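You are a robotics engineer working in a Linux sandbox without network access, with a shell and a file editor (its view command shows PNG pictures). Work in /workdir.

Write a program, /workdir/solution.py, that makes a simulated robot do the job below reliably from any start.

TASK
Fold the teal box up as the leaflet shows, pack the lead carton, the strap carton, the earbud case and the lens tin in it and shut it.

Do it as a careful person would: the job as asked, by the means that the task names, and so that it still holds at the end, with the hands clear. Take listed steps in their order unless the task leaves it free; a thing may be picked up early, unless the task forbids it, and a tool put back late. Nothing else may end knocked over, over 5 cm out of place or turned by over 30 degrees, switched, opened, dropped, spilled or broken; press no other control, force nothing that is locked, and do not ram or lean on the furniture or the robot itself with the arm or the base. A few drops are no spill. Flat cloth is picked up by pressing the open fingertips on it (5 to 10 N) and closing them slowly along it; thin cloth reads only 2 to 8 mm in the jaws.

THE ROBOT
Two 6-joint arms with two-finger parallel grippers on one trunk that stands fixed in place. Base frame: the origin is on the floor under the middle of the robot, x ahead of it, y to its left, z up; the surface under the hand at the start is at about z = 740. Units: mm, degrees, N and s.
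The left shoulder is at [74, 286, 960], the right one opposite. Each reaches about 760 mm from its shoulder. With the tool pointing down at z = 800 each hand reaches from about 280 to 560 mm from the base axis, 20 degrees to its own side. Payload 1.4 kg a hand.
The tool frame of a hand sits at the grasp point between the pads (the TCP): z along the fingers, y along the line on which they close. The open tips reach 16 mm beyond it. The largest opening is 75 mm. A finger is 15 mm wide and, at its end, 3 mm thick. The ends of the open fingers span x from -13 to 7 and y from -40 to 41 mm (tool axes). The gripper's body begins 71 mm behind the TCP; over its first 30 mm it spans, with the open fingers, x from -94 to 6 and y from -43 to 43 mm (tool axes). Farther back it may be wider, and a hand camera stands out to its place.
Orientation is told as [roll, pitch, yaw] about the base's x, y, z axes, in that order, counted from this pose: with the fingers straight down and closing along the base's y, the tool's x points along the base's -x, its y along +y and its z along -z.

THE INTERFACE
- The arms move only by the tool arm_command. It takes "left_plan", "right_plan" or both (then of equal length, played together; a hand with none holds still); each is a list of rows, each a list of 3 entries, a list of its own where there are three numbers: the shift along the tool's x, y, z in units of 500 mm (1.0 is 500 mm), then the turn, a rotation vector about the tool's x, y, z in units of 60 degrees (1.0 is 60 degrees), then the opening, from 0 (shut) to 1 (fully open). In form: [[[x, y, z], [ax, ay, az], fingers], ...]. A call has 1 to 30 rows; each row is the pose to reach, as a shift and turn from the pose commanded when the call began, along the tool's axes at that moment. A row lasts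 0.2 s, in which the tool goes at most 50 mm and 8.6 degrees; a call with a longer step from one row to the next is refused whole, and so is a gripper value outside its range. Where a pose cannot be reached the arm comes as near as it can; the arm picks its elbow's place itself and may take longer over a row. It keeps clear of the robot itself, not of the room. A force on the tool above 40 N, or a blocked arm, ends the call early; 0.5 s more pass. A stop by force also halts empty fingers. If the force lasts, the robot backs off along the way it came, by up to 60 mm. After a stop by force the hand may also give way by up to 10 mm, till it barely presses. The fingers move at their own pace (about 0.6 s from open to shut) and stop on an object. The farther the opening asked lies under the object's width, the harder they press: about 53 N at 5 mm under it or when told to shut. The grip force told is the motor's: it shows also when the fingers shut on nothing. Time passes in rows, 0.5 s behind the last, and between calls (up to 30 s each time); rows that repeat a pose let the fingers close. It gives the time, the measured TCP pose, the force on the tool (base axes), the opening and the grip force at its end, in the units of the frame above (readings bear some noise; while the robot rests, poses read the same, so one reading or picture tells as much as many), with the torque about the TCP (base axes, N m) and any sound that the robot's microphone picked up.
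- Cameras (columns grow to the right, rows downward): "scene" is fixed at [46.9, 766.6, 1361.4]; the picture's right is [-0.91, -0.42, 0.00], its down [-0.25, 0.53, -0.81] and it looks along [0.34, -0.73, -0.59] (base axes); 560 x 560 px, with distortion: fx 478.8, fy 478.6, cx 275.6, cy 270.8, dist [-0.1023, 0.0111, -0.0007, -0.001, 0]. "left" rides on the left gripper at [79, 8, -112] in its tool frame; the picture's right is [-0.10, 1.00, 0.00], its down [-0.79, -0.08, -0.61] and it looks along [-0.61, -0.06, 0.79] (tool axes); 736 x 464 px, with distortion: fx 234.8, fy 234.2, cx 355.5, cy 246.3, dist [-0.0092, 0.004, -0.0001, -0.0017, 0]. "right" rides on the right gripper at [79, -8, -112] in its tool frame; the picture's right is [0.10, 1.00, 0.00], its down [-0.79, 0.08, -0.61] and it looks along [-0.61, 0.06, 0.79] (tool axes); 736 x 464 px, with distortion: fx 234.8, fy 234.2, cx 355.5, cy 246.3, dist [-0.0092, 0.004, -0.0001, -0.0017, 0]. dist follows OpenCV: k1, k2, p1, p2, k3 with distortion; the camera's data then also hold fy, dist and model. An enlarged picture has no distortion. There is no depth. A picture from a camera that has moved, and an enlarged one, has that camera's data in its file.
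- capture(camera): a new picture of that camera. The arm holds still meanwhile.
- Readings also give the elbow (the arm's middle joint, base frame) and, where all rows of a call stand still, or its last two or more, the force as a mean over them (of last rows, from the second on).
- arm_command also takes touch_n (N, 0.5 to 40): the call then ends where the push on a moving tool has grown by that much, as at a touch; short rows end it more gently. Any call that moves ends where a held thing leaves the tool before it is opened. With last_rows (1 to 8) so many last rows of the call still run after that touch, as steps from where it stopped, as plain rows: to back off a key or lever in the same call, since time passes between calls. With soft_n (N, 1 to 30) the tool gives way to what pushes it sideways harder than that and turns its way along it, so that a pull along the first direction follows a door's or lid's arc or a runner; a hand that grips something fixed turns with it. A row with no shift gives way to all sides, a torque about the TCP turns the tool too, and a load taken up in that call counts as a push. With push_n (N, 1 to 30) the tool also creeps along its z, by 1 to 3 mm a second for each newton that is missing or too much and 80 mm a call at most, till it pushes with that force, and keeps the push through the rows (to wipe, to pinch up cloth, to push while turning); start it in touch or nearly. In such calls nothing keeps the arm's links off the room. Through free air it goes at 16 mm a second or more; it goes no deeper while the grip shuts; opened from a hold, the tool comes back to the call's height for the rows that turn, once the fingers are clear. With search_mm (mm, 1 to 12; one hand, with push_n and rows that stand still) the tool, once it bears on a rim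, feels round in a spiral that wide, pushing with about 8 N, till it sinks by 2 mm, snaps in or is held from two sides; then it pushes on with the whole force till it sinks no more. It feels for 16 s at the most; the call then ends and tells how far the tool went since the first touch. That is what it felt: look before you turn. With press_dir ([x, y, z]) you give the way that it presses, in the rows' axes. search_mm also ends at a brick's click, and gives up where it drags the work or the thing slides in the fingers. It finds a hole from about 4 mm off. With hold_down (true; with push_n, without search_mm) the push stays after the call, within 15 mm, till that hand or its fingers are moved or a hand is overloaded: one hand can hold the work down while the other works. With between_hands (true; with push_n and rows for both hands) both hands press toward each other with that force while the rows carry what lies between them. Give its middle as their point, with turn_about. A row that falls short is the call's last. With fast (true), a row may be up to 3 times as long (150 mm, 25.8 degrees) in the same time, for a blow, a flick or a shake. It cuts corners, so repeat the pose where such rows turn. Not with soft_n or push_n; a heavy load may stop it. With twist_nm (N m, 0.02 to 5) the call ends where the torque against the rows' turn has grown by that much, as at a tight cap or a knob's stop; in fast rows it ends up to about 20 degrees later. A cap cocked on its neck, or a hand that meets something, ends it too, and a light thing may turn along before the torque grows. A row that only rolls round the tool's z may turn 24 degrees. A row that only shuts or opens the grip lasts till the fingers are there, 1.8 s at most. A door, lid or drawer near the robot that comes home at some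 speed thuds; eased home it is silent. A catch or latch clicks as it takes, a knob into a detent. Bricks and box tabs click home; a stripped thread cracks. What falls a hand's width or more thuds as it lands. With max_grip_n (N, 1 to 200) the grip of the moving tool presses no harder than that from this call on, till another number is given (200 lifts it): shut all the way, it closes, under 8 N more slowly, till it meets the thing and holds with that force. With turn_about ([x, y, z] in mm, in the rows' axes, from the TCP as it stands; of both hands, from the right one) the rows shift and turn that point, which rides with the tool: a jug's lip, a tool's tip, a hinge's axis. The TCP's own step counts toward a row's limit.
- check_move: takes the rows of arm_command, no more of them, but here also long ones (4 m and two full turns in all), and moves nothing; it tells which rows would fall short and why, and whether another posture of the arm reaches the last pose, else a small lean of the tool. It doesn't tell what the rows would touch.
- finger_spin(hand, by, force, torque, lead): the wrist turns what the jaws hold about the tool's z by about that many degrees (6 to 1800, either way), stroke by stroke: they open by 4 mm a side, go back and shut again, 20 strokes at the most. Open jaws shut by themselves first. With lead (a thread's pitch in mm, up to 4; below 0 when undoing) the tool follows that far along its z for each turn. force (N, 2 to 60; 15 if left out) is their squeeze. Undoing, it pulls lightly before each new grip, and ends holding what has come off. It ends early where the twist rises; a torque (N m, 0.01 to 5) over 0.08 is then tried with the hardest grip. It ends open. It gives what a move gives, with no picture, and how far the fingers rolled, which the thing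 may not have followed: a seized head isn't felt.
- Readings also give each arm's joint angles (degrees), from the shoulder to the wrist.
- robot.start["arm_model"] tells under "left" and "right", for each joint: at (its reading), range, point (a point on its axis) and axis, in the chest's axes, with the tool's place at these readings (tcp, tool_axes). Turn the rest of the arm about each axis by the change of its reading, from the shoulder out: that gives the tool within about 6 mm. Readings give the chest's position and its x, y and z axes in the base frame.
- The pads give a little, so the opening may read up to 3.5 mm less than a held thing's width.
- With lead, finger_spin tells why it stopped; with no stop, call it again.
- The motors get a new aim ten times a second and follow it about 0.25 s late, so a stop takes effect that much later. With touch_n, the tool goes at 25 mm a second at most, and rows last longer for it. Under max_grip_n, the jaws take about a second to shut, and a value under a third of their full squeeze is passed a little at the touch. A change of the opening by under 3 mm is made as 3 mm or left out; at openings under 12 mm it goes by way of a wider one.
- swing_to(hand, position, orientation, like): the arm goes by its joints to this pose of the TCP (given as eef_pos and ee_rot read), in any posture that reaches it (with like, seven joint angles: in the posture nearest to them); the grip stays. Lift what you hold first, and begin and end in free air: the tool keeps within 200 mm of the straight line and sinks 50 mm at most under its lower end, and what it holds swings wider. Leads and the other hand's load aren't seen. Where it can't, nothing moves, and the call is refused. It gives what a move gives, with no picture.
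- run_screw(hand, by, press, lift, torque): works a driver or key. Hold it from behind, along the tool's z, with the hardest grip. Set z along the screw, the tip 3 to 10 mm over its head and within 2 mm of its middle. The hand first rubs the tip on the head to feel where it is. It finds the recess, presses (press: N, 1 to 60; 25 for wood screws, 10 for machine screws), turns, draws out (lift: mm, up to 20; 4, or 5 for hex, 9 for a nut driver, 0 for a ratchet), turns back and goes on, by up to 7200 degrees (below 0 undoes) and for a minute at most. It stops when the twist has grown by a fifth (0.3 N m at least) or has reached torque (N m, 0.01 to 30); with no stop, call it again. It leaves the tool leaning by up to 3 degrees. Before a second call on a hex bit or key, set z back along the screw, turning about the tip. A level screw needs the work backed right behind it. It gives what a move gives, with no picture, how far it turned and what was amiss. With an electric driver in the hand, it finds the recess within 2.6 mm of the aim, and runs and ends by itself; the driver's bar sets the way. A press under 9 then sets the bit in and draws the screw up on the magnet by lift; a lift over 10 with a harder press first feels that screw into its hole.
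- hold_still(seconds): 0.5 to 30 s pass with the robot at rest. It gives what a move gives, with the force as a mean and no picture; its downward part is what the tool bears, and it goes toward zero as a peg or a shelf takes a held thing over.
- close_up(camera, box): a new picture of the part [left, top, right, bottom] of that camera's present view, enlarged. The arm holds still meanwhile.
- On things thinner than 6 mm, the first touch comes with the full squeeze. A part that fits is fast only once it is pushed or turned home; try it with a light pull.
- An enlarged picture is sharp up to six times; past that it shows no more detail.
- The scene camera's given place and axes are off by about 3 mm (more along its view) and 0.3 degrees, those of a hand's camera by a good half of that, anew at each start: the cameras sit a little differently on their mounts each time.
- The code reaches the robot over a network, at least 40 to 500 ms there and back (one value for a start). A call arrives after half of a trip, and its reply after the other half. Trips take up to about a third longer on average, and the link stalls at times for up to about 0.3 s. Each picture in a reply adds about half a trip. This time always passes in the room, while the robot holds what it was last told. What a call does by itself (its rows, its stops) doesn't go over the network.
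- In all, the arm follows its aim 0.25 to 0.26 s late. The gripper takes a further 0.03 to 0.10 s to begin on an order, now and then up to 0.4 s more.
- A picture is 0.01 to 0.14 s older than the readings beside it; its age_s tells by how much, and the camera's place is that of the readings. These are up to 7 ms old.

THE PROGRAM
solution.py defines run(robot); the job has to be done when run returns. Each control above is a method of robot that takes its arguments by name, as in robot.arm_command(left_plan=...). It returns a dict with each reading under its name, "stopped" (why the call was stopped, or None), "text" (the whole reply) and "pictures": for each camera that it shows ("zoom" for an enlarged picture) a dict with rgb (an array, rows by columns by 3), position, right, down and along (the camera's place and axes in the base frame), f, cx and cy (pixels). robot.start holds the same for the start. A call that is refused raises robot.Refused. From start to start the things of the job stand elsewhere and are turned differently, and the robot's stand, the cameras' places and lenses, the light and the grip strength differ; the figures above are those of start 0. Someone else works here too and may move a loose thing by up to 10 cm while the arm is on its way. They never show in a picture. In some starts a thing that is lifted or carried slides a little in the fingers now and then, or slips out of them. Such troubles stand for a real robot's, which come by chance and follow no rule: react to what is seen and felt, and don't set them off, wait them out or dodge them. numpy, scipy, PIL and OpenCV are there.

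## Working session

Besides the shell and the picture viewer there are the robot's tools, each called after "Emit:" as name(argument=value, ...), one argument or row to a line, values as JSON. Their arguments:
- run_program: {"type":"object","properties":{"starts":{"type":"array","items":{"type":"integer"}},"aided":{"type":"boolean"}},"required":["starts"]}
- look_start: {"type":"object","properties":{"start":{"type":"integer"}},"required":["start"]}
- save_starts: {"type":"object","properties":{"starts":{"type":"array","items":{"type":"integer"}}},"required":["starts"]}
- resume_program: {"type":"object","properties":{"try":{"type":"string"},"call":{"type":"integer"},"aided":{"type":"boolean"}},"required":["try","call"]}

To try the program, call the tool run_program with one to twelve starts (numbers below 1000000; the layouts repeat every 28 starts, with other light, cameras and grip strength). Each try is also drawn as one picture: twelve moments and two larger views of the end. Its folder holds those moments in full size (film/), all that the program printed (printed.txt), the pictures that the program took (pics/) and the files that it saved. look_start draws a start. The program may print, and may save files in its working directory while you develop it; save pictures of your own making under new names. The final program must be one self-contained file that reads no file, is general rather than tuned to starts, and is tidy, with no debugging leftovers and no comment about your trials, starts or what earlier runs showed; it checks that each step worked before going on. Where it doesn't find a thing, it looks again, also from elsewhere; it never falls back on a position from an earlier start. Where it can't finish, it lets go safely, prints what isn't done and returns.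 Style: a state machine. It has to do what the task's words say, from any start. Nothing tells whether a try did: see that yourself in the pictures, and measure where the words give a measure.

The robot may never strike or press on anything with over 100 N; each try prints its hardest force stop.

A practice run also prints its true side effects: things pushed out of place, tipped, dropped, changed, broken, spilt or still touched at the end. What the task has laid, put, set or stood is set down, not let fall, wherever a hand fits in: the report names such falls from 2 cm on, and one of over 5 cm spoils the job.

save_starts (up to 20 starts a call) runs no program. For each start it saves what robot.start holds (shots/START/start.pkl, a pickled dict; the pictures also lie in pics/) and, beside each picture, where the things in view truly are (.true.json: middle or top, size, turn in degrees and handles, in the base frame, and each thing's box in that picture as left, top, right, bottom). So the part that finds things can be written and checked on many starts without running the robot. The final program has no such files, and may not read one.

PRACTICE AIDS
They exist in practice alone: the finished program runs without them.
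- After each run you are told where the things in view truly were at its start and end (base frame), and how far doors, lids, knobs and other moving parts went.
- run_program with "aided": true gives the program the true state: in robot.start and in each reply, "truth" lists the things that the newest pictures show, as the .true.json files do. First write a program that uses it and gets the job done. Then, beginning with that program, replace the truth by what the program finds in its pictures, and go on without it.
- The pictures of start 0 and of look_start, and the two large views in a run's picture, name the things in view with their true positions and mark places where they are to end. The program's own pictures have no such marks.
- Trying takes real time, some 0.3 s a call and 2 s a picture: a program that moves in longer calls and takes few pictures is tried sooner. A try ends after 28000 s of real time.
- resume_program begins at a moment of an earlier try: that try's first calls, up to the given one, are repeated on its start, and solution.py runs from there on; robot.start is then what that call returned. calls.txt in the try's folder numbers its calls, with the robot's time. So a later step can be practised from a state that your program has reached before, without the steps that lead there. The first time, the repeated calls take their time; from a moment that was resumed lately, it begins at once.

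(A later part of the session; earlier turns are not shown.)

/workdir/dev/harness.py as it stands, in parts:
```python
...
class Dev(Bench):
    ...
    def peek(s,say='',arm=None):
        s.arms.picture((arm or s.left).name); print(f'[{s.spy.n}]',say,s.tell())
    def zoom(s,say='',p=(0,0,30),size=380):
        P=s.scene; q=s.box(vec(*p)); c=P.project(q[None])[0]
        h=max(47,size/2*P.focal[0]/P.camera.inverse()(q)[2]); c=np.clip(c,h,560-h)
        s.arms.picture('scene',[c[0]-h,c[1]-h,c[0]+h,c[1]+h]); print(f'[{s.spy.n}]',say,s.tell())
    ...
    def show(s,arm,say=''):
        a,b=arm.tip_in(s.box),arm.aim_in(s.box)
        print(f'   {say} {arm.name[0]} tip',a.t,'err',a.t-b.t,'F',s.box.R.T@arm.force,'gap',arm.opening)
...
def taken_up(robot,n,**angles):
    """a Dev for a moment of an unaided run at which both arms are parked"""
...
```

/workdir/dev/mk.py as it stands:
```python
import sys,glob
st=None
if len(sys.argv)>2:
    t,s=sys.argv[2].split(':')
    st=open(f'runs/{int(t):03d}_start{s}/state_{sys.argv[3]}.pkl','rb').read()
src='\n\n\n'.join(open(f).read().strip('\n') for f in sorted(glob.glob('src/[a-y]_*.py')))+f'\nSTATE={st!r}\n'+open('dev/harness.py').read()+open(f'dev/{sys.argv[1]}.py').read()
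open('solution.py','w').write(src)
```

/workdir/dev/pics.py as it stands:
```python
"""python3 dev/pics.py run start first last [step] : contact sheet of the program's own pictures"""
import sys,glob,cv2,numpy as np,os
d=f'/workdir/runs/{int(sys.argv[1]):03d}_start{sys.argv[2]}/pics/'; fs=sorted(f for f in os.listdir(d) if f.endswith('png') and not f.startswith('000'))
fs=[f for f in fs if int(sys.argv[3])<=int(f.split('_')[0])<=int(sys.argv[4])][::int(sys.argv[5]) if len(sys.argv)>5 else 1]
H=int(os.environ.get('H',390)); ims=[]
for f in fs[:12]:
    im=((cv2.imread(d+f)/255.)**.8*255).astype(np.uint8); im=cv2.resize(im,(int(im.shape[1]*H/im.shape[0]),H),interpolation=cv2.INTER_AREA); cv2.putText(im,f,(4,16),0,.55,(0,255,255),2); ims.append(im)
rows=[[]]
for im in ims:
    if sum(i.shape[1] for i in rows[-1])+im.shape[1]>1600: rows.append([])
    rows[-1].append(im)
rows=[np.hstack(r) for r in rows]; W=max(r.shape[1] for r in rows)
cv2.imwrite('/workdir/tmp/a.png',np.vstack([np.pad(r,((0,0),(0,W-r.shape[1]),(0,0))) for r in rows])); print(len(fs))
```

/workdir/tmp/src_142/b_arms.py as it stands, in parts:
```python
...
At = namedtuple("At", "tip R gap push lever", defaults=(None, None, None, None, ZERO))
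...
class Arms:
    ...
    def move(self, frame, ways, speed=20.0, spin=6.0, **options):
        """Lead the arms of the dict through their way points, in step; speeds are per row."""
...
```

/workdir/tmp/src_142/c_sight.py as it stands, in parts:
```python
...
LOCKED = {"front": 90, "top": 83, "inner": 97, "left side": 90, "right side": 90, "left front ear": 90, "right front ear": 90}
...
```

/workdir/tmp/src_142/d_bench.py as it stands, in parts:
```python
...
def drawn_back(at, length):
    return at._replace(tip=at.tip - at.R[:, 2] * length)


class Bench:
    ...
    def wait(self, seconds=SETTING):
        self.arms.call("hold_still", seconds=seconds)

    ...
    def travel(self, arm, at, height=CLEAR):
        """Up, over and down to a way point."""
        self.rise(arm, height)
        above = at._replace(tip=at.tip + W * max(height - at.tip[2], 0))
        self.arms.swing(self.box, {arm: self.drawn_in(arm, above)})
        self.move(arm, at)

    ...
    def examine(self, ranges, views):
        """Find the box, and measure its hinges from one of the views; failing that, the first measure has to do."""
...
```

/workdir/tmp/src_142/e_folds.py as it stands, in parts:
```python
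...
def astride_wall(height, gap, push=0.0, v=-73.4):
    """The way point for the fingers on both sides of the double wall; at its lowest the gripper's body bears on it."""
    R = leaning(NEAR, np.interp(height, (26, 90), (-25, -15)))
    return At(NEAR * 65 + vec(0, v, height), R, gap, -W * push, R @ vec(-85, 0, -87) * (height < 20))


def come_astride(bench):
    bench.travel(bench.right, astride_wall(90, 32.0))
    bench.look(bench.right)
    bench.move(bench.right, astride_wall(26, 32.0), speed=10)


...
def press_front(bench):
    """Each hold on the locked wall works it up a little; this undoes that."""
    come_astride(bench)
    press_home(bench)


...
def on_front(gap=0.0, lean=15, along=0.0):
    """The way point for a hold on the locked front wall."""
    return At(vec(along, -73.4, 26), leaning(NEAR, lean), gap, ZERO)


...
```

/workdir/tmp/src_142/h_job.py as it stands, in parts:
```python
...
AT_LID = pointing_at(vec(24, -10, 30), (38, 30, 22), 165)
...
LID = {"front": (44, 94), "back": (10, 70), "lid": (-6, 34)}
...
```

View /workdir/tmp/a.png

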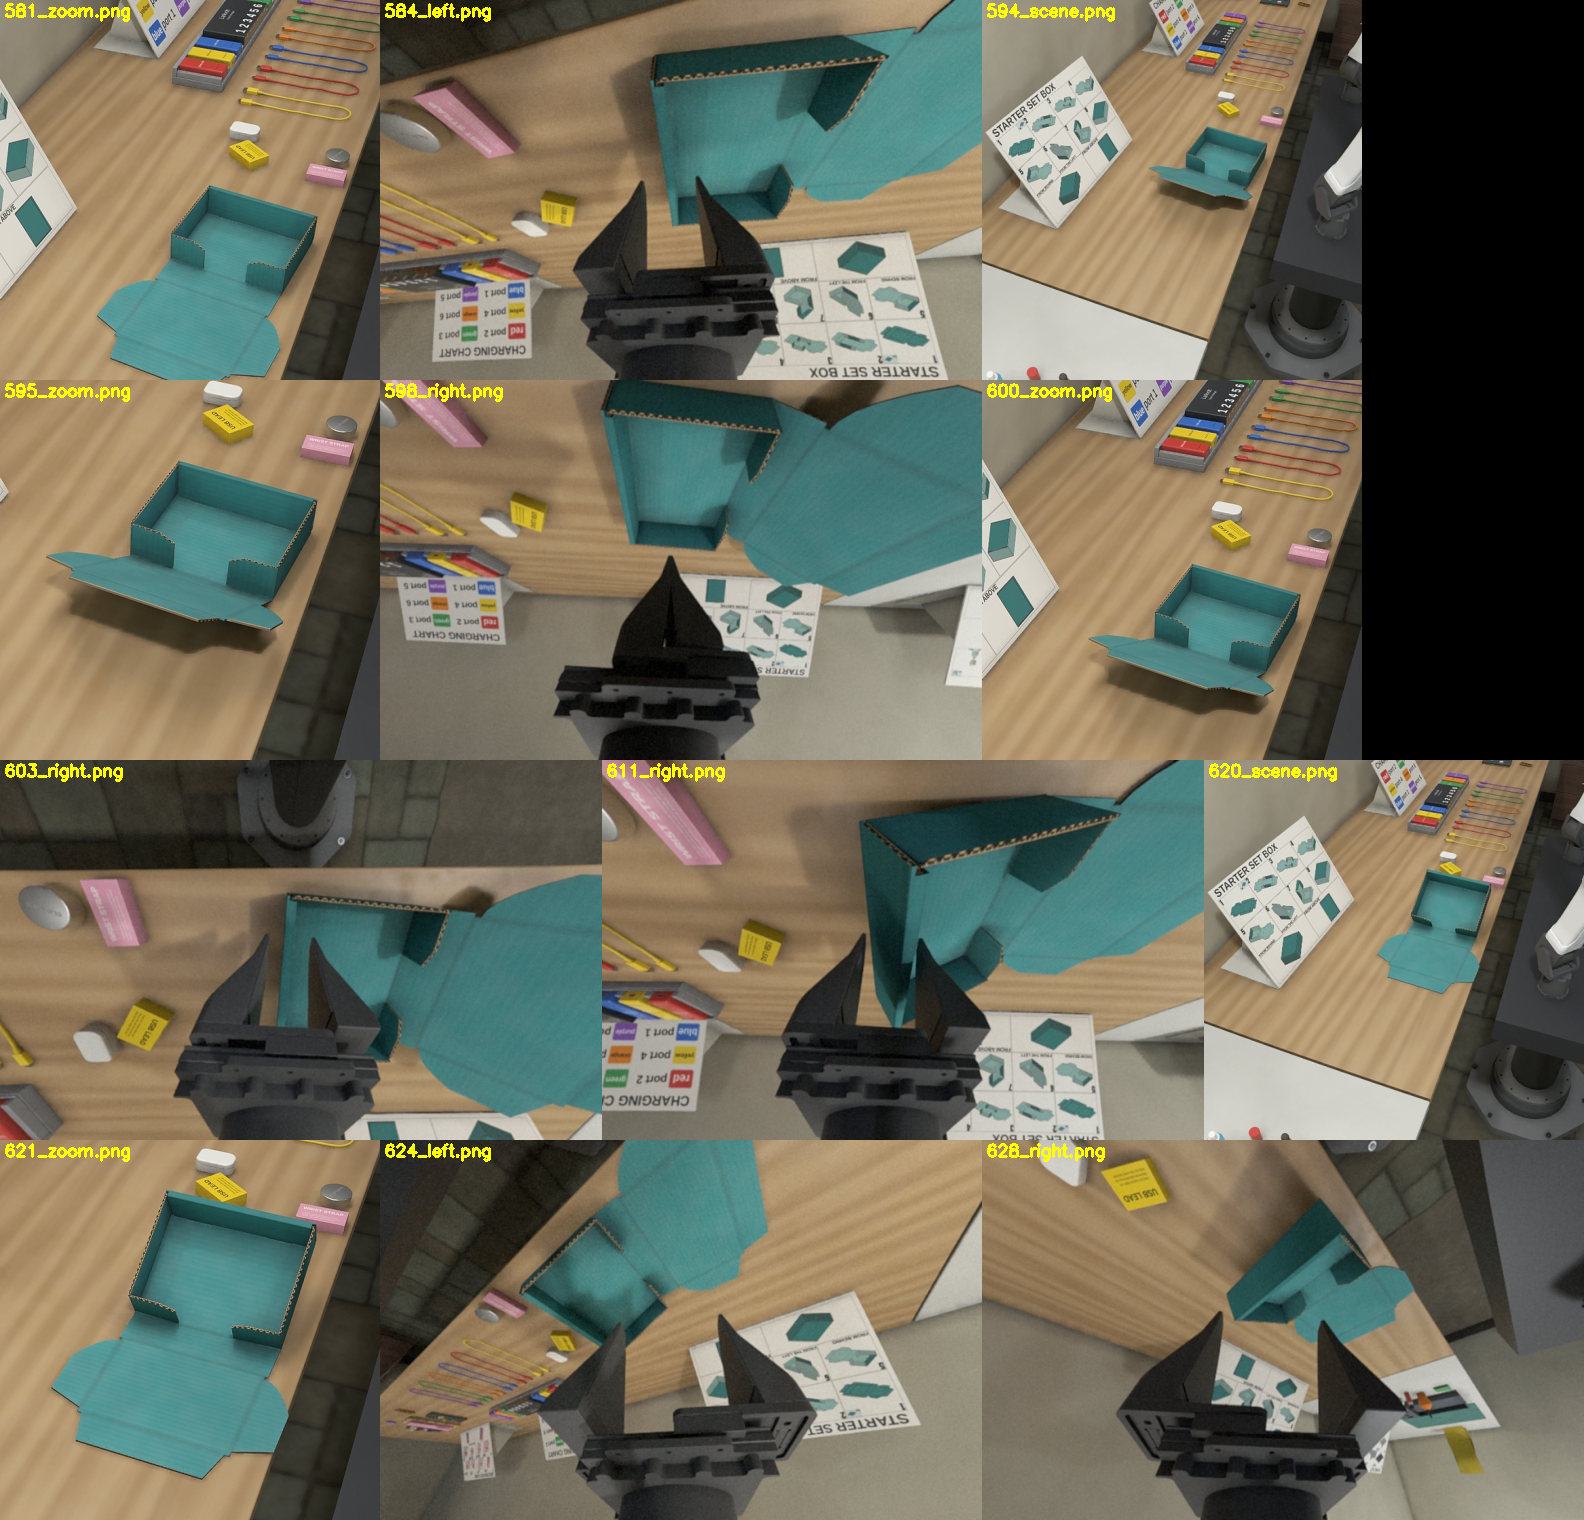

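```bash
cd /workdir && cat dev/harness.py; cat src/b_arms.py; (python3 dev/rebuild.py 142 141; python3 dev/rebuild.py 142 143) 2>&1 | tail
```

```text
import pickle,io
np.set_printoptions(precision=1,suppress=True,linewidth=160)
TN={'front':'front wall','top':'wall top','inner':'inner wall','back':'back wall','flap':'lid flap','left wing':'left lid wing','right wing':'right lid wing'}
def tname(n): return 'teal box '+TN.get(n,n)
def short(n): return ''.join(w[0] for w in n.split()).upper() if ' ' in n else n
def fmt(a,lim=1.5): return ' '.join(f'{short(k)}={v:.0f}' for k,v in a.items() if abs(v)>lim)
def jerr(h,r):
    try: a=getattr(DEV,h); q=np.array(r[h+'_joint angles'])[JOINTS]; return f'q={q.round().astype(int)} e={q-a.aim}'
    except NameError: return ''
class Spy:
    """counts calls and keeps the truth"""
    def __init__(s,robot,n=0):
        s.robot=robot; s.start=robot.start; s.Refused=robot.Refused; s.n=n; s.truth={}; s.last=robot.start; s.clock=0; s.note(robot.start)
    def note(s,r):
        if r.get('truth'):
            s.fresh={t['name']:t for t in r['truth']}; s.truth.update(s.fresh)
    def __getattr__(s,k):
        def f(**a):
            r=getattr(s.robot,k)(**a); s.n+=1; s.last=r; s.clock=r.get('clock',s.clock); s.note(r); s.log(k,a,r); return r
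        return f
    def log(s,k,a,r):
        if k!='arm_command': return
        with open('log.txt','a') as f:
            for h in HANDS:
                if h+'_plan' in a: f.write(f"{s.n} {h[0]} n={len(a[h+'_plan'])} p={r[h+'_eef_pos']} r={r[h+'_ee_rot']} F={r[h+'_wrist_force']} g={r[h+'_finger_gap']},{r[h+'_finger_force']} {jerr(h,r)} {r['stopped'] or ''} {[l for l in r['text'].splitlines() if 'sound' in l or 'heard' in l] or ''}\n")
    def angles(s): return {n:s.truth.get(tname(n),{}).get('now',0.) for n in HINGES}
    def seen(s): return {n:s.fresh[tname(n)]['now'] for n in HINGES if tname(n) in s.fresh}
    def pose(s):
        b=s.truth['teal box']; return Frame.on_table(*b['centre'][:2],b['yaw'])
def dump(o):
    if isinstance(o,dict): return {k:dump(v) for k,v in o.items()}
    if type(o).__name__ in('Frame','Arm','Chain'): return ('OBJ',type(o).__name__,dump(o.__dict__))
    return o
def undump(o):
    if isinstance(o,dict): return {k:undump(v) for k,v in o.items()}
    if isinstance(o,tuple) and len(o)==3 and isinstance(o[0],str) and o[0]=='OBJ':
        c=globals()[o[1]]; x=c.__new__(c); x.__dict__.update(undump(o[2])); return x
    return o
def draw(picture,pose,angles,name=None):
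    im=cv2.resize(((picture.rgb[...,::-1]/255.)**.8*255).astype(np.uint8),None,fx=2,fy=2,interpolation=cv2.INTER_CUBIC)
    rim=visible_rim(picture,panel_frames(pose,angles)); o=find_edges(picture,rim,2)
    for p,d in zip(rim.pixels,o): cv2.circle(im,tuple(np.round((p*2+.5)*8).astype(int)),12,(0,255,255) if abs(d)<1.2 else (0,0,255),-1,cv2.LINE_AA,3)
    if name: cv2.imwrite(name,im)
    return im
def note(*a): print('    ',*[np.round(x,1) if not isinstance(x,str) else x for x in a])
class Dev(Bench):
    def __init__(s,robot):
        if STATE:
            d=undump(pickle.loads(STATE)); spy=Spy(robot,d.pop('n')); spy.truth={**d.pop('truth'),**spy.truth}
            s.arms=Arms.__new__(Arms); s.arms.robot=spy; s.__dict__.update(d); s.arms.left,s.arms.right=s.left,s.right; s.left.chain.low[2]=s.right.chain.low[2]=30; s.arms.clicks=d.get('clicks',0); s.arms.scene_correction=d['scene_correction']; s.__dict__.setdefault('pinches',0); s.left.__dict__.setdefault('astray',False); s.right.__dict__.setdefault('astray',False); s.__dict__.setdefault('things',{}); s.__dict__.setdefault('packed',set()); s.turns=Counter(); s.misses=Counter(s.__dict__.get('misses',{})); s.__dict__.setdefault('edge',195); s.scene=Picture(dict(s.scene,rgb=np.zeros((560,560,3),np.uint8))); s.scene.camera=s.arms.scene_correction@s.scene.camera
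        else:
            spy=Spy(robot); Bench.__init__(s,spy); 
        s.spy=spy; global DEV; DEV=s
    def mark(s,name=''):
        d={k:v for k,v in s.__dict__.items() if k not in('spy','arms')}; d['scene']={k:v for k,v in s.scene.data.items() if k!='rgb'}
        pickle.dump(dump(dict(d,n=s.spy.n,truth=s.spy.truth,clicks=s.arms.clicks,scene_correction=s.arms.scene_correction,state=name)),open(f'state_{s.spy.n}.pkl','wb')); print(f'== {name} [{s.spy.n}] t={s.spy.clock:.0f}')
    def tell(s):
        b=s.spy.truth.get('teal box')
        return f"{fmt({k:v for k,v in s.spy.seen().items() if k in SHOWN},-1 if len(SHOWN)<6 else 1.5)} {np.array(b['centre']).astype(int)} {b['yaw']} {b.get('tilt') or ''}" if b else ''
    def look(s,arm,ranges={},**k):
        global measure_box
        real=measure_box; box={}
        def spy(P,*a):
            f=real(P,*a); box['f']=f; draw(P,f.pose,f.angles,f'fit_{s.spy.n:03d}.jpg')
            pickle.dump(dump(dict(data=P.data,camera=P.camera,pose=a[0],angles=a[1],ranges=a[2],truth=s.spy.angles(),fresh=s.spy.seen())),open(f'look_{s.spy.n:03d}.pkl','wb')); return f
        measure_box=spy
        try: return Bench.look(s,arm,ranges,**k)
        finally:
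            measure_box=real; f=box.get('f')
            if f and (ranges or VERBOSE or f.share<.55): print(f'[{s.spy.n}] {arm.name[0]} {f.matched} {f.share:.2f}',fmt({n:f.angles[n] for n in ranges},-1),'| true',fmt({k:v for k,v in s.spy.seen().items() if k in ranges},-1) if f.share>=.55 else s.tell())
    def locate(s,ranges={}):
        global measure_box
        real=measure_box; box={}
        def spy(P,*a):
            f=real(P,*a); box['f']=f; draw(P,f.pose,f.angles,f'fit_{s.spy.n:03d}.jpg')
            pickle.dump(dump(dict(data=P.data,camera=P.camera,pose=a[0],angles=a[1],ranges=a[2],truth=s.spy.angles(),fresh=s.spy.seen())),open(f'look_{s.spy.n:03d}.pkl','wb')); return f
        measure_box=spy
        s.expected=dict(s.angles)
        try: return Bench.locate(s,ranges)
        finally:
            measure_box=real; f=box.get('f')
            if f and s.spy.truth:
                T=s.spy.pose(); e=(s.arms.scene_correction.inverse()(s.box.t)-T.t)[:2]; ey=wrap(s.box.yaw-T.yaw); wrong={k:v-f.angles[k] for k,v in s.spy.seen().items() if k in ranges}
                print(f'[{s.spy.n}] S {f.share:.2f}',s.box.t[:2].astype(int),round(s.box.yaw),'err',e.round(),round(ey),fmt({n:f.angles[n] for n in ranges},-1),'| off',fmt(wrong,7))
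    def examine(s,ranges,views):
        global measure_box
        real=measure_box
        def spy(P,*a):
            f=real(P,*a)
            if P.width>700 and P.height<500:
                draw(P,f.pose,f.angles,f'fit_{s.spy.n:03d}.jpg')
                pickle.dump(dump(dict(data=P.data,camera=P.camera,pose=a[0],angles=a[1],ranges=a[2],truth=s.spy.angles(),fresh=s.spy.seen())),open(f'view_{s.spy.n:03d}.pkl','wb'))
                T=s.spy.angles(); print(f'[{s.spy.n}] V {f.matched} {f.share:.2f}',' '.join(f"{short(n)}={f.angles[n]:.0f}/{T[n]:.0f}{'' if n in s.spy.seen() else '?'}" for n in list(ranges)+['top']*('front' in ranges)),'| off',fmt({k:v-f.angles[k] for k,v in s.spy.seen().items() if k not in ranges},6))
            return f
        measure_box=spy
        try: return Bench.examine(s,ranges,views)
        finally: measure_box=real
    def peek(s,say='',arm=None):
        s.arms.picture((arm or s.left).name); print(f'[{s.spy.n}]',say,s.tell())
    def zoom(s,say='',p=(0,0,30),size=380):
        P=s.scene; q=s.box(vec(*p)); c=P.project(q[None])[0]
        h=max(47,size/2*P.focal[0]/P.camera.inverse()(q)[2]); c=np.clip(c,h,560-h)
        s.arms.picture('scene',[c[0]-h,c[1]-h,c[0]+h,c[1]+h]); print(f'[{s.spy.n}]',say,s.tell())
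    def stepwise(s,on=True):
        real=Bench.move
        def move(arm,*way,**o):
            for at in way: real(s,arm,at,**o); s.show(arm)
        s.move=move if on else real.__get__(s)
    def show(s,arm,say=''):
        a,b=arm.tip_in(s.box),arm.aim_in(s.box)
        print(f'   {say} {arm.name[0]} tip',a.t,'err',a.t-b.t,'F',s.box.R.T@arm.force,'gap',arm.opening)
VERBOSE=False; SHOWN=HINGES
_init=Picture.__init__
def _keep(s,data): _init(s,data); s.data=data
Picture.__init__=_keep
def quiet():
    global print
    import builtins
    def print(*a):
        with open('dev.txt','a') as f: builtins.print(*a,file=f)
        if str(a[0]).startswith(('Trouble','Not done','The box')): builtins.print(str(a[0])[:150])
def full(robot,first='find the box',last=None):
    quiet()
    G=Dev(robot)
    if STATE: first=first or G.state
    def wrap_(name,st):
        def act(b): b.mark(name); st.action(b)
        return st._replace(action=act)
    for k in STATES: STATES[k]=wrap_(k,STATES[k])
    while last and list(STATES)[-1]!=last: STATES.popitem()
    carry_out(G,first); G.mark('end'); return G
def traced(G,fname,every=1,cam=None,zoom=None):
    """run the moves inside the named function piecewise, with the truth"""
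    real=globals()[fname]
    def f(*a,**k):
        def move(arm,*way,**o):
            for i in range(0,len(way),every):
                Bench.move(G,arm,*way[i:i+every],**o); t,b=arm.tip_in(G.box),arm.aim_in(G.box)
                if zoom:
                    P=G.scene; q=G.box(vec(*zoom[0])); c=P.project(q[None])[0]; h=max(47,zoom[1]/2*P.focal[0]/P.camera.inverse()(q)[2]); c=np.clip(c,h,560-h); G.arms.picture('scene',[c[0]-h,c[1]-h,c[0]+h,c[1]+h])
                else: G.arms.picture(cam or arm.name)
                print(G.spy.n,G.tell(),'tip',t.t.round(),'e',(t.t-b.t).round(),'F',(G.box.R.T@arm.force).round(),'g',arm.opening)
        G.move=move
        try: return real(*a,**k)
        finally: del G.move
    globals()[fname]=f
def taken_up(robot,n,**angles):
    """a Dev for a moment of an unaided run at which both arms are parked"""
    G=Dev(robot); G.spy.n=n
    for arm in (G.left,G.right):
        arm.read(robot.start); arm.start_over(); arm.told=arm.reading; arm.gap=arm.opening; arm.aim=PARKED; G.arms.anchor(arm)
    G.angles.update({**dict.fromkeys([h for h in HINGES if h.endswith(('ear','side'))],88.),**angles})
    G.arms.picture('scene'); G.box=G.spy.pose()
    return G
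# -------------------------------------------------------------------- arms

JOINTS = [0, 1, 3, 4, 5, 6]                       # the readings that belong to moving joints
JOINT_PLAY = vec(0.27, 1.05, 0.8, 0.78, 0.78, 0.75)  # degrees by which friction holds a joint back
JOINT_SAG = vec(0.0, 0.1, 0.17, 0.05, 0.1, 0.0)
JOINT_STIFFNESS = vec(80, 80, 80, 11, 11, 11)     # N m / rad
STRAIGHT_ELBOW = 30.0
SPARE = vec(5, 5, 26, 6, 6, 6)                    # joint travel that a plan leaves unused
STRETCHED = vec(5, 5, 12, 4, 6, 5)                # the least of it, for a hand that does not push
MOST_BEND = vec(105, 23)                          # mm and degrees by which a command may lead the tool
HULL = vec((0, 0, 0), (79, 0, -112), (-60, 0, -90), (0, 0, -185))   # TCP, camera, gripper, wrist
STAND = vec(205, 180, 230, 200)                   # how near in x these may come to the robot's stand
PARKED = vec(42, -15, 60, 0, 90, 0)               # high up, out of the scene camera's view
TIP = 16.0                                        # fingertips beyond the TCP
OPEN = 75.0

# A way point: the middle between the fingertips, the tool axes, the opening, the force that the
# hand is to exert and its point of attack seen from that middle. None keeps the last value.
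At = namedtuple("At", "tip R gap push lever", defaults=(None, None, None, None, ZERO))


class Chain:
    """Kinematics of one arm, from the model that the robot tells."""

    def __init__(self, model, chest):
        self.zero = np.array(model["at"])[JOINTS]
        self.offsets = np.zeros(6)      # by which the joints truly stand beyond their readings
        self.low, self.high = np.array(model["range"], float)[JOINTS].T
        self.low[2] = STRAIGHT_ELBOW
        self.points = chest(np.array(model["point"])[JOINTS])
        self.axes = np.array([unit(chest.R @ a) for a in np.array(model["axis"])[JOINTS]])
        axes = Rotation.from_matrix(np.array(model["tool_axes"]).T).as_matrix()
        self.tcp = chest @ Frame(axes, model["tcp"])

    def forward(self, q):
        """The TCP's frame, and each joint's point and axis."""
        R, t, points, axes = np.eye(3), ZERO, [], []
        for point, axis, angle in zip(self.points, self.axes, q + self.offsets - self.zero):
            points.append(R @ point + t)
            axes.append(R @ axis)
            Q = from_rotvec(axis * angle)
            R, t = R @ Q, t + R @ (point - Q @ point)
        return Frame(R, t) @ self.tcp, np.array(points), np.array(axes)

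    def as_read(self, q):
        """The TCP's frame as the robot itself reckons it."""
        return self.forward(q - self.offsets)[0]

    def bend(self, q, load):
        """By how much the command has to lead the joints, for the fingertips to exert a load."""
        tcp, points, axes = self.forward(q)
        torque = np.cross(axes, (tcp(W * TIP) - points) / 1000) @ load[:3] + axes @ load[3:]
        bend = np.degrees(torque / JOINT_STIFFNESS)
        return bend / max(1.0, *(apart(tcp, self.forward(q + bend)[0]) / MOST_BEND))

    def inverse(self, goal, q, margin=1.0):
        """Joint angles near q for a TCP frame, and how far they miss it."""
        for _ in range(30):
            tcp, points, axes = self.forward(q)
            miss = np.r_[goal.t - tcp.t, np.radians(to_rotvec(goal.R @ tcp.R.T)) * 200]
            if np.linalg.norm(miss) < 0.1:
                break
            J = np.vstack([np.cross(axes, tcp.t - points).T, axes.T * 200])
            step = np.degrees(np.linalg.solve(J.T @ J + 25 * np.eye(6), J.T @ miss))
            q = np.clip(q + step * min(1, 20 / np.abs(step).max()), self.low + margin, self.high - np.minimum(margin, 6))
        return q, np.linalg.norm(miss)

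    def solve(self, goal, margin=1.0):
        """Like inverse, from the usual elbow-up posture."""
        shoulder = self.points[0]
        bearing = heading(goal.t - shoulder)
        roll = wrap(heading(goal.R[:, 1]) - 90 - bearing)
        mirror = np.sign(shoulder[1])
        return self.inverse(goal, vec(-mirror * bearing, 40, 95, 35, 90, np.clip(mirror * roll, -110, 110)), margin)


class Arm:
    """One arm: what it is meant to do, what it was told, and what it reads."""

    def __init__(self, name, reading):
        self.name = name
        chest = Frame(np.array(reading["chest axes"]).T, reading["chest position"])
        self.chain = Chain(reading["arm_model"][name], chest)
        self.gap = OPEN
        self.read(reading)
        self.told, self.astray = self.reading, False
        self.start_over()

    def read(self, reading):
        roll, pitch, yaw = reading[self.name + "_ee_rot"]
        self.reading = Frame(tool(yaw, pitch, roll), reading[self.name + "_eef_pos"])
        self.joints = np.array(reading[self.name + "_joint angles"])[JOINTS]
        self.force = np.array(reading[self.name + "_wrist_force"])
        self.opening = reading[self.name + "_finger_gap"]
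        self.squeeze = reading[self.name + "_finger_force"]

    def start_over(self):
        self.aim = self.joints
        self.sense, self.trim, self.load = np.zeros(6), np.zeros(6), np.zeros(6)

    def correction(self):
        """What turns a pose that the robot tells for this hand into the true one."""
        return self.chain.forward(self.joints)[0] @ self.chain.as_read(self.joints).inverse()

    def tip_in(self, frame):
        """The frame of the fingertips' middle, as measured, in the given frame."""
        return frame.inverse() @ self.correction() @ self.reading @ Frame(t=W * TIP)

    def aim_in(self, frame):
        return frame.inverse() @ self.chain.forward(self.aim)[0] @ Frame(t=W * TIP)

    @staticmethod
    def tcp_for(frame, tip, R):
        return frame @ Frame(R, tip - TIP * R[:, 2])

    @staticmethod
    def load_for(frame, at):
        return np.r_[frame.R @ at.push, frame.R @ np.cross(at.lever, at.push) / 1000]

    def row(self, q, load, gap):
        """The pose to tell so that the soft, sticky joints come to q and exert the load."""
        self.sense = np.clip(self.sense + (q - self.aim) / 0.12, -1, 1)
        self.aim, self.load, self.gap = q, load, gap
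        told = q + JOINT_PLAY * self.sense - JOINT_SAG + self.trim + self.chain.bend(q, load)
        return self.chain.as_read(np.clip(told, self.chain.low + 0.5, self.chain.high - 0.5)), gap

    def stations(self, frame, way):
        """Fingertip frame, load and opening: now and at each way point."""
        result = [(self.aim_in(frame), self.load, self.gap)]
        for at in way:
            now, load, gap = result[-1]
            if at.push is not None:
                load = self.load_for(frame, at)
            result.append((Frame(now.R if at.R is None else at.R, now.t if at.tip is None else at.tip),
                           load, gap if at.gap is None else at.gap))
        return result

    def along(self, frame, stations, counts):
        """Joint angles, loads and openings for straight lines between the stations."""
        q, steps = self.aim, []
        for (now, load, gap), (goal, new_load, new_gap), count in zip(stations, stations[1:], counts):
            for s in np.arange(1, count + 1) / count:
                tip = between(now, goal, s)
                q, miss = self.chain.inverse(self.tcp_for(frame, tip.t, tip.R), q)
                if miss > 6:
                    raise Trouble(f"the {self.name} hand cannot reach {frame(tip.t).round()}")
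                steps.append((q, load + s * (new_load - load), gap + s * (new_gap - gap) if new_gap else 0.0))
        return steps

    def reaches(self, frame, way, spare=SPARE):
        """Whether all way points are in reach, clear of the stand and with some joint travel to spare."""
        for at in way:
            goal = self.tcp_for(frame, at.tip, at.R)
            if not self.clear(goal):
                return False
            q, miss = self.chain.solve(goal, spare)
            if at.push is not None:
                goal = self.chain.forward(q + self.chain.bend(q, self.load_for(frame, at)))[0]
            if miss > 1 or not self.clear(goal):
                return False
        return True

    @staticmethod
    def clear(tcp):
        x, _, z = tcp(HULL).T
        return (x + 0.4 * np.maximum(812 - z, 0) > STAND).all()

    def across(self, frame, at):
        """The same for a swing by the joints, through free air."""
        goal = self.tcp_for(frame, at.tip, at.R)
        q, miss = self.chain.solve(goal)
        if miss > 6:
            raise Trouble(f"the {self.name} hand cannot reach {goal.t.round()}")
        return self.by_joints(q, self.gap if at.gap is None else at.gap)

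    def by_joints(self, q, gap):
        count = int(np.ceil(max(np.abs(q - self.aim) / vec(4, 4, 4, 6, 6, 7)) + 1e-6))
        return [(self.aim + s * (q - self.aim), np.zeros(6), gap) for s in np.arange(1, count + 1) / count]


class Arms:
    """Sends the motions of both arms and takes their pictures."""

    def __init__(self, robot):
        self.robot = robot
        self.left, self.right = (Arm(name, robot.start) for name in HANDS)
        self.scene_correction = WORLD
        self.clicks = 0

    def call(self, control, **arguments):
        try:
            reply = getattr(self.robot, control)(**arguments)
        except self.robot.Refused as refusal:
            raise Trouble(f"the robot refused: {refusal}") from None
        if "left_eef_pos" in reply:
            self.left.read(reply)
            self.right.read(reply)
        self.clicks += str(reply.get("heard")).count("click")
        return reply

    def move(self, frame, ways, speed=20.0, spin=6.0, **options):
        """Lead the arms of the dict through their way points, in step; speeds are per row."""
        stations = {arm: arm.stations(frame, way) for arm, way in ways.items()}
        counts = np.ones(max(map(len, ways.values())), int)
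        for own in stations.values():
            for k, ((now, load, _), (goal, new_load, _)) in enumerate(zip(own, own[1:])):
                shift, swing = apart(now, goal)
                rows = max(shift / speed, swing / spin, np.linalg.norm((new_load - load)[:3]) / 5)
                counts[k] = max(counts[k], np.ceil(rows - 1e-3))
        self.play({arm: arm.along(frame, own, counts) for arm, own in stations.items()}, **options)

    def swing(self, frame, goals):
        self.play({arm: arm.across(frame, at) for arm, at in goals.items()})

    def settle(self, arm):
        """Take out what the joints' friction has left of a move."""
        miss = arm.aim - arm.joints
        off = np.abs(miss) > vec(0.12, 0.12, 0.15, 0.35, 0.35, 0.6)
        if off.any():
            onward = off & (miss * arm.sense > 0.9 * np.abs(miss))
            arm.trim = np.where(onward, miss, 0.0)
            arm.sense = np.where(off, np.sign(miss), arm.sense)
            self.play({arm: [(arm.aim, arm.load, arm.gap)] * 2})
            arm.trim = np.zeros(6)

    def play(self, steps, **options):
        self.send({arm: [arm.row(*step) for step in own] for arm, own in self.eased(steps).items()}, options)

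    def send(self, poses, options, goes=4):
        """Tell poses and openings; that card slips from between open fingers is no reason to give up."""
        rows = self.short_rows(poses)
        while rows:
            part, plans = rows[:30], {}
            for arm in poses:
                back = arm.told.inverse()
                plans[arm.name + "_plan"] = [[(back(pose.t) / 500).tolist(), (to_rotvec(back.R @ pose.R) / 60).tolist(),
                                              float(np.clip(gap / OPEN, 0, 1))]
                                             for pose, gap in (row[arm] for row in part)]
            reply = self.call("arm_command", **plans, **options)
            why = reply["stopped"] or next((line for line in reply["text"].splitlines() if "out of reach" in line), None)
            if why:
                idle = {arm: [(arm.told, arm.gap)] for arm in (self.left, self.right) if arm not in poses and reply["stopped"]}
                for arm in (*poses, *idle):     # a stop makes both arms forget what they were told
                    arm.told, arm.astray = arm.reading, True
                slip = re.search(r"row (\d+) \((\w+) hand\): the held thing left", why)
                if not (goes and slip):
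                    raise Trouble(f"a move ended early: {why}")
                hand, rest = getattr(self, slip[2]), rows[min(int(slip[1]), len(part)) - 1:]
                if min(hand.opening, rest[0][hand][1] if hand in poses else hand.gap) <= 6:
                    raise Trouble(f"the {hand.name} hand has lost what it held")
                if idle:
                    self.send(idle, {}, 0)
                return self.send({arm: [row[arm] for row in rest] for arm in poses}, options, goes - 1)
            for arm in poses:
                arm.told = part[-1][arm][0]
            rows = rows[30:]

    def anchor(self, arm):
        """Tell the arm its pose outright, so that both agree on it after a move that ended early."""
        roll, pitch, yaw = Rotation.from_matrix(arm.told.R @ TOOL_DOWN).as_euler("xyz", degrees=True)
        arm.astray = False
        self.call("swing_to", hand=arm.name, position=arm.told.t.tolist(), orientation=[roll, pitch, yaw])

    @staticmethod
    def eased(steps):
        """The steps, divided where a stretched arm would move its joints fast under a load."""
        last, result = {arm: (arm.aim, arm.load) for arm in steps}, {arm: [] for arm in steps}
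        for k in range(max(map(len, steps.values()))):
            goal = {arm: own[min(k, len(own) - 1)] for arm, own in steps.items()}
            count = 1 + int(max(np.abs(q - last[arm][0])[1:3].max() / np.interp(q[2], (60, 100), (1.0, 3.5))
                                * (np.linalg.norm(load[:3]) > 8) for arm, (q, load, _) in goal.items()))
            for arm, (q, load, gap) in goal.items():
                result[arm] += [(q + s * (last[arm][0] - q), load + s * (last[arm][1] - load), gap)
                                for s in np.arange(count)[::-1] / count]
                last[arm] = q, load
        return result

    @staticmethod
    def short_rows(poses):
        """Rows for all arms together, none longer than the robot takes them."""
        last, rows = {arm: arm.told for arm in poses}, []
        for k in range(max(map(len, poses.values()))):
            goal = {arm: own[min(k, len(own) - 1)] for arm, own in poses.items()}
            count = int(np.max([vec(*apart(last[arm], goal[arm][0])) / (48, 8.4) for arm in poses])) + 1
            rows += [{arm: (between(last[arm], pose, s), gap) for arm, (pose, gap) in goal.items()}
                     for s in np.arange(1, count + 1) / count]
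            last = {arm: pose for arm, (pose, _) in goal.items()}
        return rows

    def picture(self, camera, box=None):
        if box is None:
            picture = Picture(self.call("capture", camera=camera)["pictures"][camera])
        else:
            picture = Picture(self.call("close_up", camera=camera, box=[float(b) for b in box])["pictures"]["zoom"])
        picture.camera = (getattr(self, camera).correction() if camera in HANDS else self.scene_correction) @ picture.camera
        return picture
calibrated 10 [ -0.4  -0.7   1.2  -1.2  -0.9   1.5  -0.3  -0.3   0.   -0.8  -1.5  -0.6   7.4 -14.    0.1] 1.4254151653411427
edge 249
calibrated 10 [-1.4 -0.3  1.3 -0.8 -1.3  3.7 -0.3  0.  -0.2  0.2 -1.6 -1.7  3.8  5.9  1.1] 1.4042130096000345
edge 248
```

```bash
cd /workdir && cat > dev/e68.py <<'EOF'
def run(robot):
    global SHOWN
    G=taken_up(robot,548,**LOCKED,back=31.)
    SHOWN=['front','top','inner','back','lid']
    G.examine(LID,AT_LID)
    Z=((0,-30,50),300)
    come_astride(G); G.show(G.right); G.zoom('astride',*Z)
    G.move(G.right, At(gap=17.0), At(), astride_wall(15, 17.0, 24), speed=3); G.wait(3); G.show(G.right); G.peek('pressed',G.right); G.zoom('pressed',*Z)
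    G.move(G.right, astride_wall(22, 17.0)); G.show(G.right); G.peek('off',G.right)
    G.move(G.right, At(gap=44.0), At()); G.show(G.right); G.peek('open',G.right); G.zoom('open',*Z)
    G.move(G.right, astride_wall(50, 44.0)); G.show(G.right); G.peek('50',G.right)
    G.move(G.right, astride_wall(90, 44.0)); G.show(G.right); G.peek('90',G.right)
    for k in range(3):
        press_front(G); G.zoom('whole',*Z)
        G.travel(G.right, drawn_back(on_front(40.0), 70)); G.zoom('travelled',*Z)
EOF
python3 dev/mk.py e68 142:141 0
```

```text
(no output)
```

Emit:
resume_program(
  try="142_start141",
  call=548,
  aided=true,
)

```text
start 141: the program ran to its end; ended at 1674 s after 66 calls; force stops 1, the hardest at 40 N; side effects: none; picture: runs/144_start141/film.png
truly, at the start (base frame, mm): teal box middle [479.0, 168.0, 742.0], turned 34.0 degrees; lead carton middle [446.0, -254.0, 750.0], turned -37.0 degrees; teal box inside top [478.0, 170.0, 743.0], turned 34.0 degrees; strap carton middle [332.0, -99.0, 748.0], turned 152.0 degrees; earbud case middle [475.0, -332.0, 750.0], turned 178.0 degrees; lens tin middle [476.0, -134.0, 749.0], turned 157.0 degrees; teal box left side middle [376.0, 100.0, 742.0], turned to -0.0 degrees (shut 90.0, open 0.0); teal box left back ear middle [319.0, 185.0, 742.0], turned to -0.0 degrees (shut 90.0, open 0.0); teal box left front ear middle [434.0, 15.0, 742.0], turned to -0.0 degrees (shut 90.0, open 0.0); teal box left lid wing middle [271.0, 275.0, 741.0], turned to 0.0 degrees (shut 90.0, open 0.0); teal box back wall middle [421.0, 254.0, 742.0], turned to -0.1 degrees (shut 90.0, open 0.0); yellow lead middle [387.0, -485.0, 742.0]; teal box front wall middle [536.0, 82.0, 742.0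], turned to 0.0 degrees (shut 90.0, open 0.0); teal box lid middle [366.0, 335.0, 741.0], turned to 0.1 degrees (shut 90.0, open 0.0); teal box wall top middle [553.0, 58.0, 742.0], turned to -0.0 degrees (shut 90.0, open 0.0); teal box inner wall middle [569.0, 33.0, 742.0], turned to 0.0 degrees (shut 90.0, open 0.0)
truly, at the end (base frame, mm): teal box middle [378.0, 30.0, 741.0], turned -4.0 degrees; lead carton middle [446.0, -254.0, 750.0], turned -37.0 degrees; teal box inside top [378.0, 32.0, 743.0], turned -4.0 degrees; strap carton middle [292.0, -240.0, 748.0], turned -179.0 degrees; earbud case middle [475.0, -332.0, 750.0], turned 178.0 degrees; lens tin middle [285.0, -304.0, 749.0], turned -113.0 degrees; teal box wall top middle [373.0, -43.0, 795.0], turned to 86.4 degrees (shut 90.0, open 0.0); teal box front wall middle [373.0, -47.0, 768.0], turned to 89.5 degrees (shut 90.0, open 0.0); teal box inner wall middle [373.0, -39.0, 769.0], turned to 92.8 degrees (shut 90.0, open 0.0); teal box left front ear middle [306.0, -39.0, 768.0], turned to 89.6 degrees (shut 90.0, open 0.0); teal box right front ear middle [440.0, -47.0, 768.0], turned to 89.6 degrees (shut 90.0, open 0.0); teal box left side middle [281.0, 36.0, 768.0], turned to 89.2 degrees (shut 90.0, open 0.0); teal box right side middle [474.0, 24.0, 768.0], turned to 90.0 degrees (shut 90.0, open 0.0); teal box left back ear middle [315.0, 109.0, 768.0], turned to 87.6 degrees (shut 90.0, open 0.0); teal box right back ear middle [450.0, 100.0, 768.0], turned to 88.3 degrees (shut 90.0, open 0.0); teal box back wall middle [384.0, 129.0, 756.0], turned to 31.7 degrees (shut 90.0, open 0.0)
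truly, parts that move: teal box left side turns from 90 (shut) to 0 (open) degrees: -0 at the start, -0 to 149.2 on the way, 89.2 at the end; teal box left back ear turns from 90 (shut) to 0 (open) degrees: -0 at the start, -30.8 to 150.6 on the way, 87.6 at the end; teal box left front ear turns from 90 (shut) to 0 (open) degrees: -0 at the start, -30.4 to 151.3 on the way, 89.6 at the end; teal box left lid wing turns from 90 (shut) to 0 (open) degrees: 0 at the start, 0 to 0.2 on the way, 0.2 at the end; teal box back wall turns from 90 (shut) to 0 (open) degrees: -0.1 at the start, -3.6 to 78.3 on the way, 31.7 at the end; teal box front wall turns from 90 (shut) to 0 (open) degrees: 0 at the start, -1.4 to 90.9 on the way, 89.5 at the end; teal box lid turns from 90 (shut) to 0 (open) degrees: 0.1 at the start, -0.5 to 2.6 on the way, 0 at the end; teal box wall top turns from 90 (shut) to 0 (open) degrees: -0 at the start, -0.2 to 88 on the way, 86.4 at the end
[553] S 0.93 [380  13] -6 err [-5. 12.] 0 front=88 back=32 lid=0 | off 
[556] V 277 0.89 front=88/90 back=31/33 lid=4/0? top=83/84 | off 
     ears
    r tip [-64.7 -72.6  27.4] err [0.3 0.8 1.4] F [-4.1 -3.   1.6] gap 32.0
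[562] astride front=90 top=84 inner=96 back=33 [378  15 741] -6.0 
    r tip [-68.9 -74.2  18.8] err [-3.9 -0.8  3.8] F [-2.6 -0.2 28.7] gap 17.2
[565] pressed front=90 top=88 inner=93 back=33 [378  15 741] -6.0 
[566] pressed front=90 top=88 inner=93 back=33 [378  15 741] -6.0 
    r tip [-65.3 -72.9  26.2] err [-0.3  0.5  4.2] F [-1.  -0.1 -0.3] gap 17.2
[568] off front=90 top=86 inner=93 back=33 [378  15 741] -6.0 
    r tip [-65.4 -72.7  26.3] err [-0.4  0.7  4.3] F [-0.8 -0.2 -1. ] gap 43.9
[570] open front=90 top=86 inner=93 back=33 [378  15 741] -6.0 
[571] open front=90 top=86 inner=93 back=33 [378  15 741] -6.0 
    r tip [-64.8 -73.3  50.5] err [0.2 0.1 0.5] F [ 3.6  2.8 -0.9] gap 43.9
[573] 50 front=90 top=86 inner=93 back=33 [378  15 741] -6.0 
    r tip [-64.  -71.5  93.2] err [1.  1.9 3.2] F [2.8 1.7 0.5] gap 43.9
[575] 90 front=90 top=86 inner=93 back=33 [378  15 741] -6.0 
[584] whole front=90 top=86 inner=93 back=32 [378  16 741] -6.0 
[588] travelled front=90 top=86 inner=93 back=32 [378  16 741] -6.0 
[597] whole front=90 top=86 inner=93 back=32 [378  23 741] -5.0 
[601] travelled front=90 top=86 inner=93 back=32 [378  23 741] -5.0 
[610] whole front=90 top=86 inner=93 back=32 [378  30 741] -4.0 
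[614] travelled front=90 top=86 inner=93 back=32 [378  30 741] -4.0
```

```bash
cd /workdir; ls runs/144_start141/pics | grep png | tr '\n' ' '; grep -E '^(57[6-9]|58[0-9]|59[0-9]) ' runs/144_start141/log.txt | cut -c1-200; H=400 python3 dev/pics.py 144 141 9 60
```

```text
607_zoom.png 610_scene.png 611_scene.png 612_zoom.png 615_right.png 619_right.png 621_zoom.png 624_right.png 625_zoom.png 627_right.png 629_right.png 630_zoom.png 632_right.png 634_right.png 638_right.png 643_zoom.png 647_zoom.png 651_right.png 656_zoom.png 661_zoom.png 665_right.png 670_zoom.png 674_zoom.png 576 r n=3 p=[312.3, -55.2, 876.3] r=[-1.6, 14.4, -6.2] F=[-0.8, 0.3, -0.8] g=43.9,0.0 q=[36 39 80 73 82 41] e=[ 0.  -0.3  0.  -0.6  0.2  0.4]  
577 r n=1 p=[310.6, -56.4, 878.4] r=[-2.1, 14.8, -6.3] F=[-1.2, -1.4, -1.4] g=32.0,0.0 q=[36 39 80 74 82 41] e=[ 0.  -0.3 -0.3  0.4  0.3  0.4]  
578 r n=2 p=[308.4, -57.5, 845.8] r=[-2.5, 15.2, -6.3] F=[0.3, -1.0, 0.3] g=32.0,0.2 q=[36 41 84 68 82 41] e=[ 0.1 -0.2  0.2  0.2  0.3  0.4]  
580 r n=7 p=[310.6, -54.1, 782.2] r=[-1.6, 25.0, -5.4] F=[-3.5, -2.6, -0.3] g=32.0,0.0 q=[34 56 77 68 76 36] e=[ 0.  -0.3  0.2 -0.3 -0.2 -0. ]  
581 r n=7 p=[306.0, -55.5, 773.4] r=[-1.9, 26.2, -5.3] F=[-2.9, -0.1, 28.9] g=17.2,0.2 q=[34 58 77 67 75 36] e=[ 0.1 -0.4  0.2  0.8 -0.6 -0.3]  
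583 r n=11 p=[308.6, -55.0, 845.6] r=[-1.6, 15.3, -5.8] F=[3.4, 1.0, 0.9] g=43.9,0.1 q=[36 41 84 68 81 40] e=[-0.2 -0.1  0.1 -0.1 -0.3  0.2]  
585 r n=3 p=[312.0, -53.7, 875.0] r=[-1.7, 14.4, -5.9] F=[0.4, -1.0, -1.8] g=43.9,0.1 q=[36 39 80 73 82 41] e=[-0.  -0.1 -0.1 -0.6  0.2  0.4]  
586 r n=5 p=[345.1, -58.5, 875.5] r=[-1.7, -13.7, -5.1] F=[3.0, 3.0, 0.5] g=39.9,0.0 q=[ 40  24  98  49 101  45] e=[-0.1  0.4 -0.8  1.2 -0.9 -0.1]  
587 r n=2 p=[345.8, -60.0, 848.4] r=[-1.9, -14.6, -5.5] F=[-0.5, -0.3, 0.5] g=39.9,0.1 q=[ 40  26 102  43 102  45] e=[-0.   0.1 -0.1  0.5  0.   0.4]  
589 r n=3 p=[351.4, -56.0, 877.6] r=[-0.7, -15.8, -5.9] F=[0.8, -0.6, -1.7] g=39.9,0.0 q=[ 40  24  98  47 102  45] e=[-0.  -0.2 -0.2 -0.7  0.   0.4]  
590 r n=6 p=[309.4, -54.3, 876.5] r=[-1.7, 14.9, -5.3] F=[-3.0, -1.5, -0.2] g=32.0,0.2 q=[36 39 80 73 82 40] e=[ 0.1  0.  -0.3  0.1  0.  -0.2]  
591 r n=2 p=[305.1, -56.4, 845.6] r=[-1.9, 15.7, -5.3] F=[-0.8, 1.5, 2.4] g=32.0,0.1 q=[36 41 84 68 81 40] e=[ 0.1 -0.3  0.7  0.1 -0.2 -0.2]  
593 r n=7 p=[311.6, -54.7, 781.6] r=[-1.8, 24.9, -5.3] F=[-4.4, -2.4, 1.0] g=32.0,0.0 q=[34 56 76 68 76 36] e=[ 0.1 -0.4  0.3 -0.4 -0.  -0.2]  
594 r n=7 p=[308.1, -55.3, 773.5] r=[-1.9, 25.9, -5.2] F=[-1.5, 0.5, 28.5] g=17.2,0.1 q=[34 58 77 68 76 36] e=[ 0.2 -0.4  0.4  0.6 -0.4 -0.5]  
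596 r n=11 p=[310.6, -54.5, 845.7] r=[-1.7, 14.9, -5.8] F=[4.5, 1.5, -0.9] g=43.9,0.1 q=[36 41 83 68 82 40] e=[-0.1 -0.1  0.1 -0.3 -0.1  0.3]  
598 r n=3 p=[313.8, -53.4, 874.6] r=[-1.6, 14.3, -5.9] F=[0.3, 0.2, -0.5] g=43.9,0.0 q=[36 39 80 73 82 41] e=[-0.1 -0.1  0.  -0.8  0.2  0.5]  
599 r n=5 p=[345.9, -58.6, 876.1] r=[-1.6, -13.9, -5.2] F=[3.3, 2.4, -0.1] g=39.9,0.0 q=[ 40  24  98  49 101  45] e=[-0.   0.2 -0.3  1.  -0.8  0.1]  Traceback (most recent call last):
  File "/workdir/dev/pics.py", line 12, in <module>
    rows=[np.hstack(r) for r in rows]; W=max(r.shape[1] for r in rows)
          ~~~~~~~~~^^^
    return _nx.concatenate(arrs, 1, dtype=dtype, casting=casting)
           ~~~~~~~~~~~~~~~^^^^^^^^^^^^^^^^^^^^^^^^^^^^^^^^^^^^^^^
ValueError: need at least one array to concatenate
```

```bash
cd /workdir && H=500 python3 dev/pics.py 144 141 624 643
```

```text
9
```

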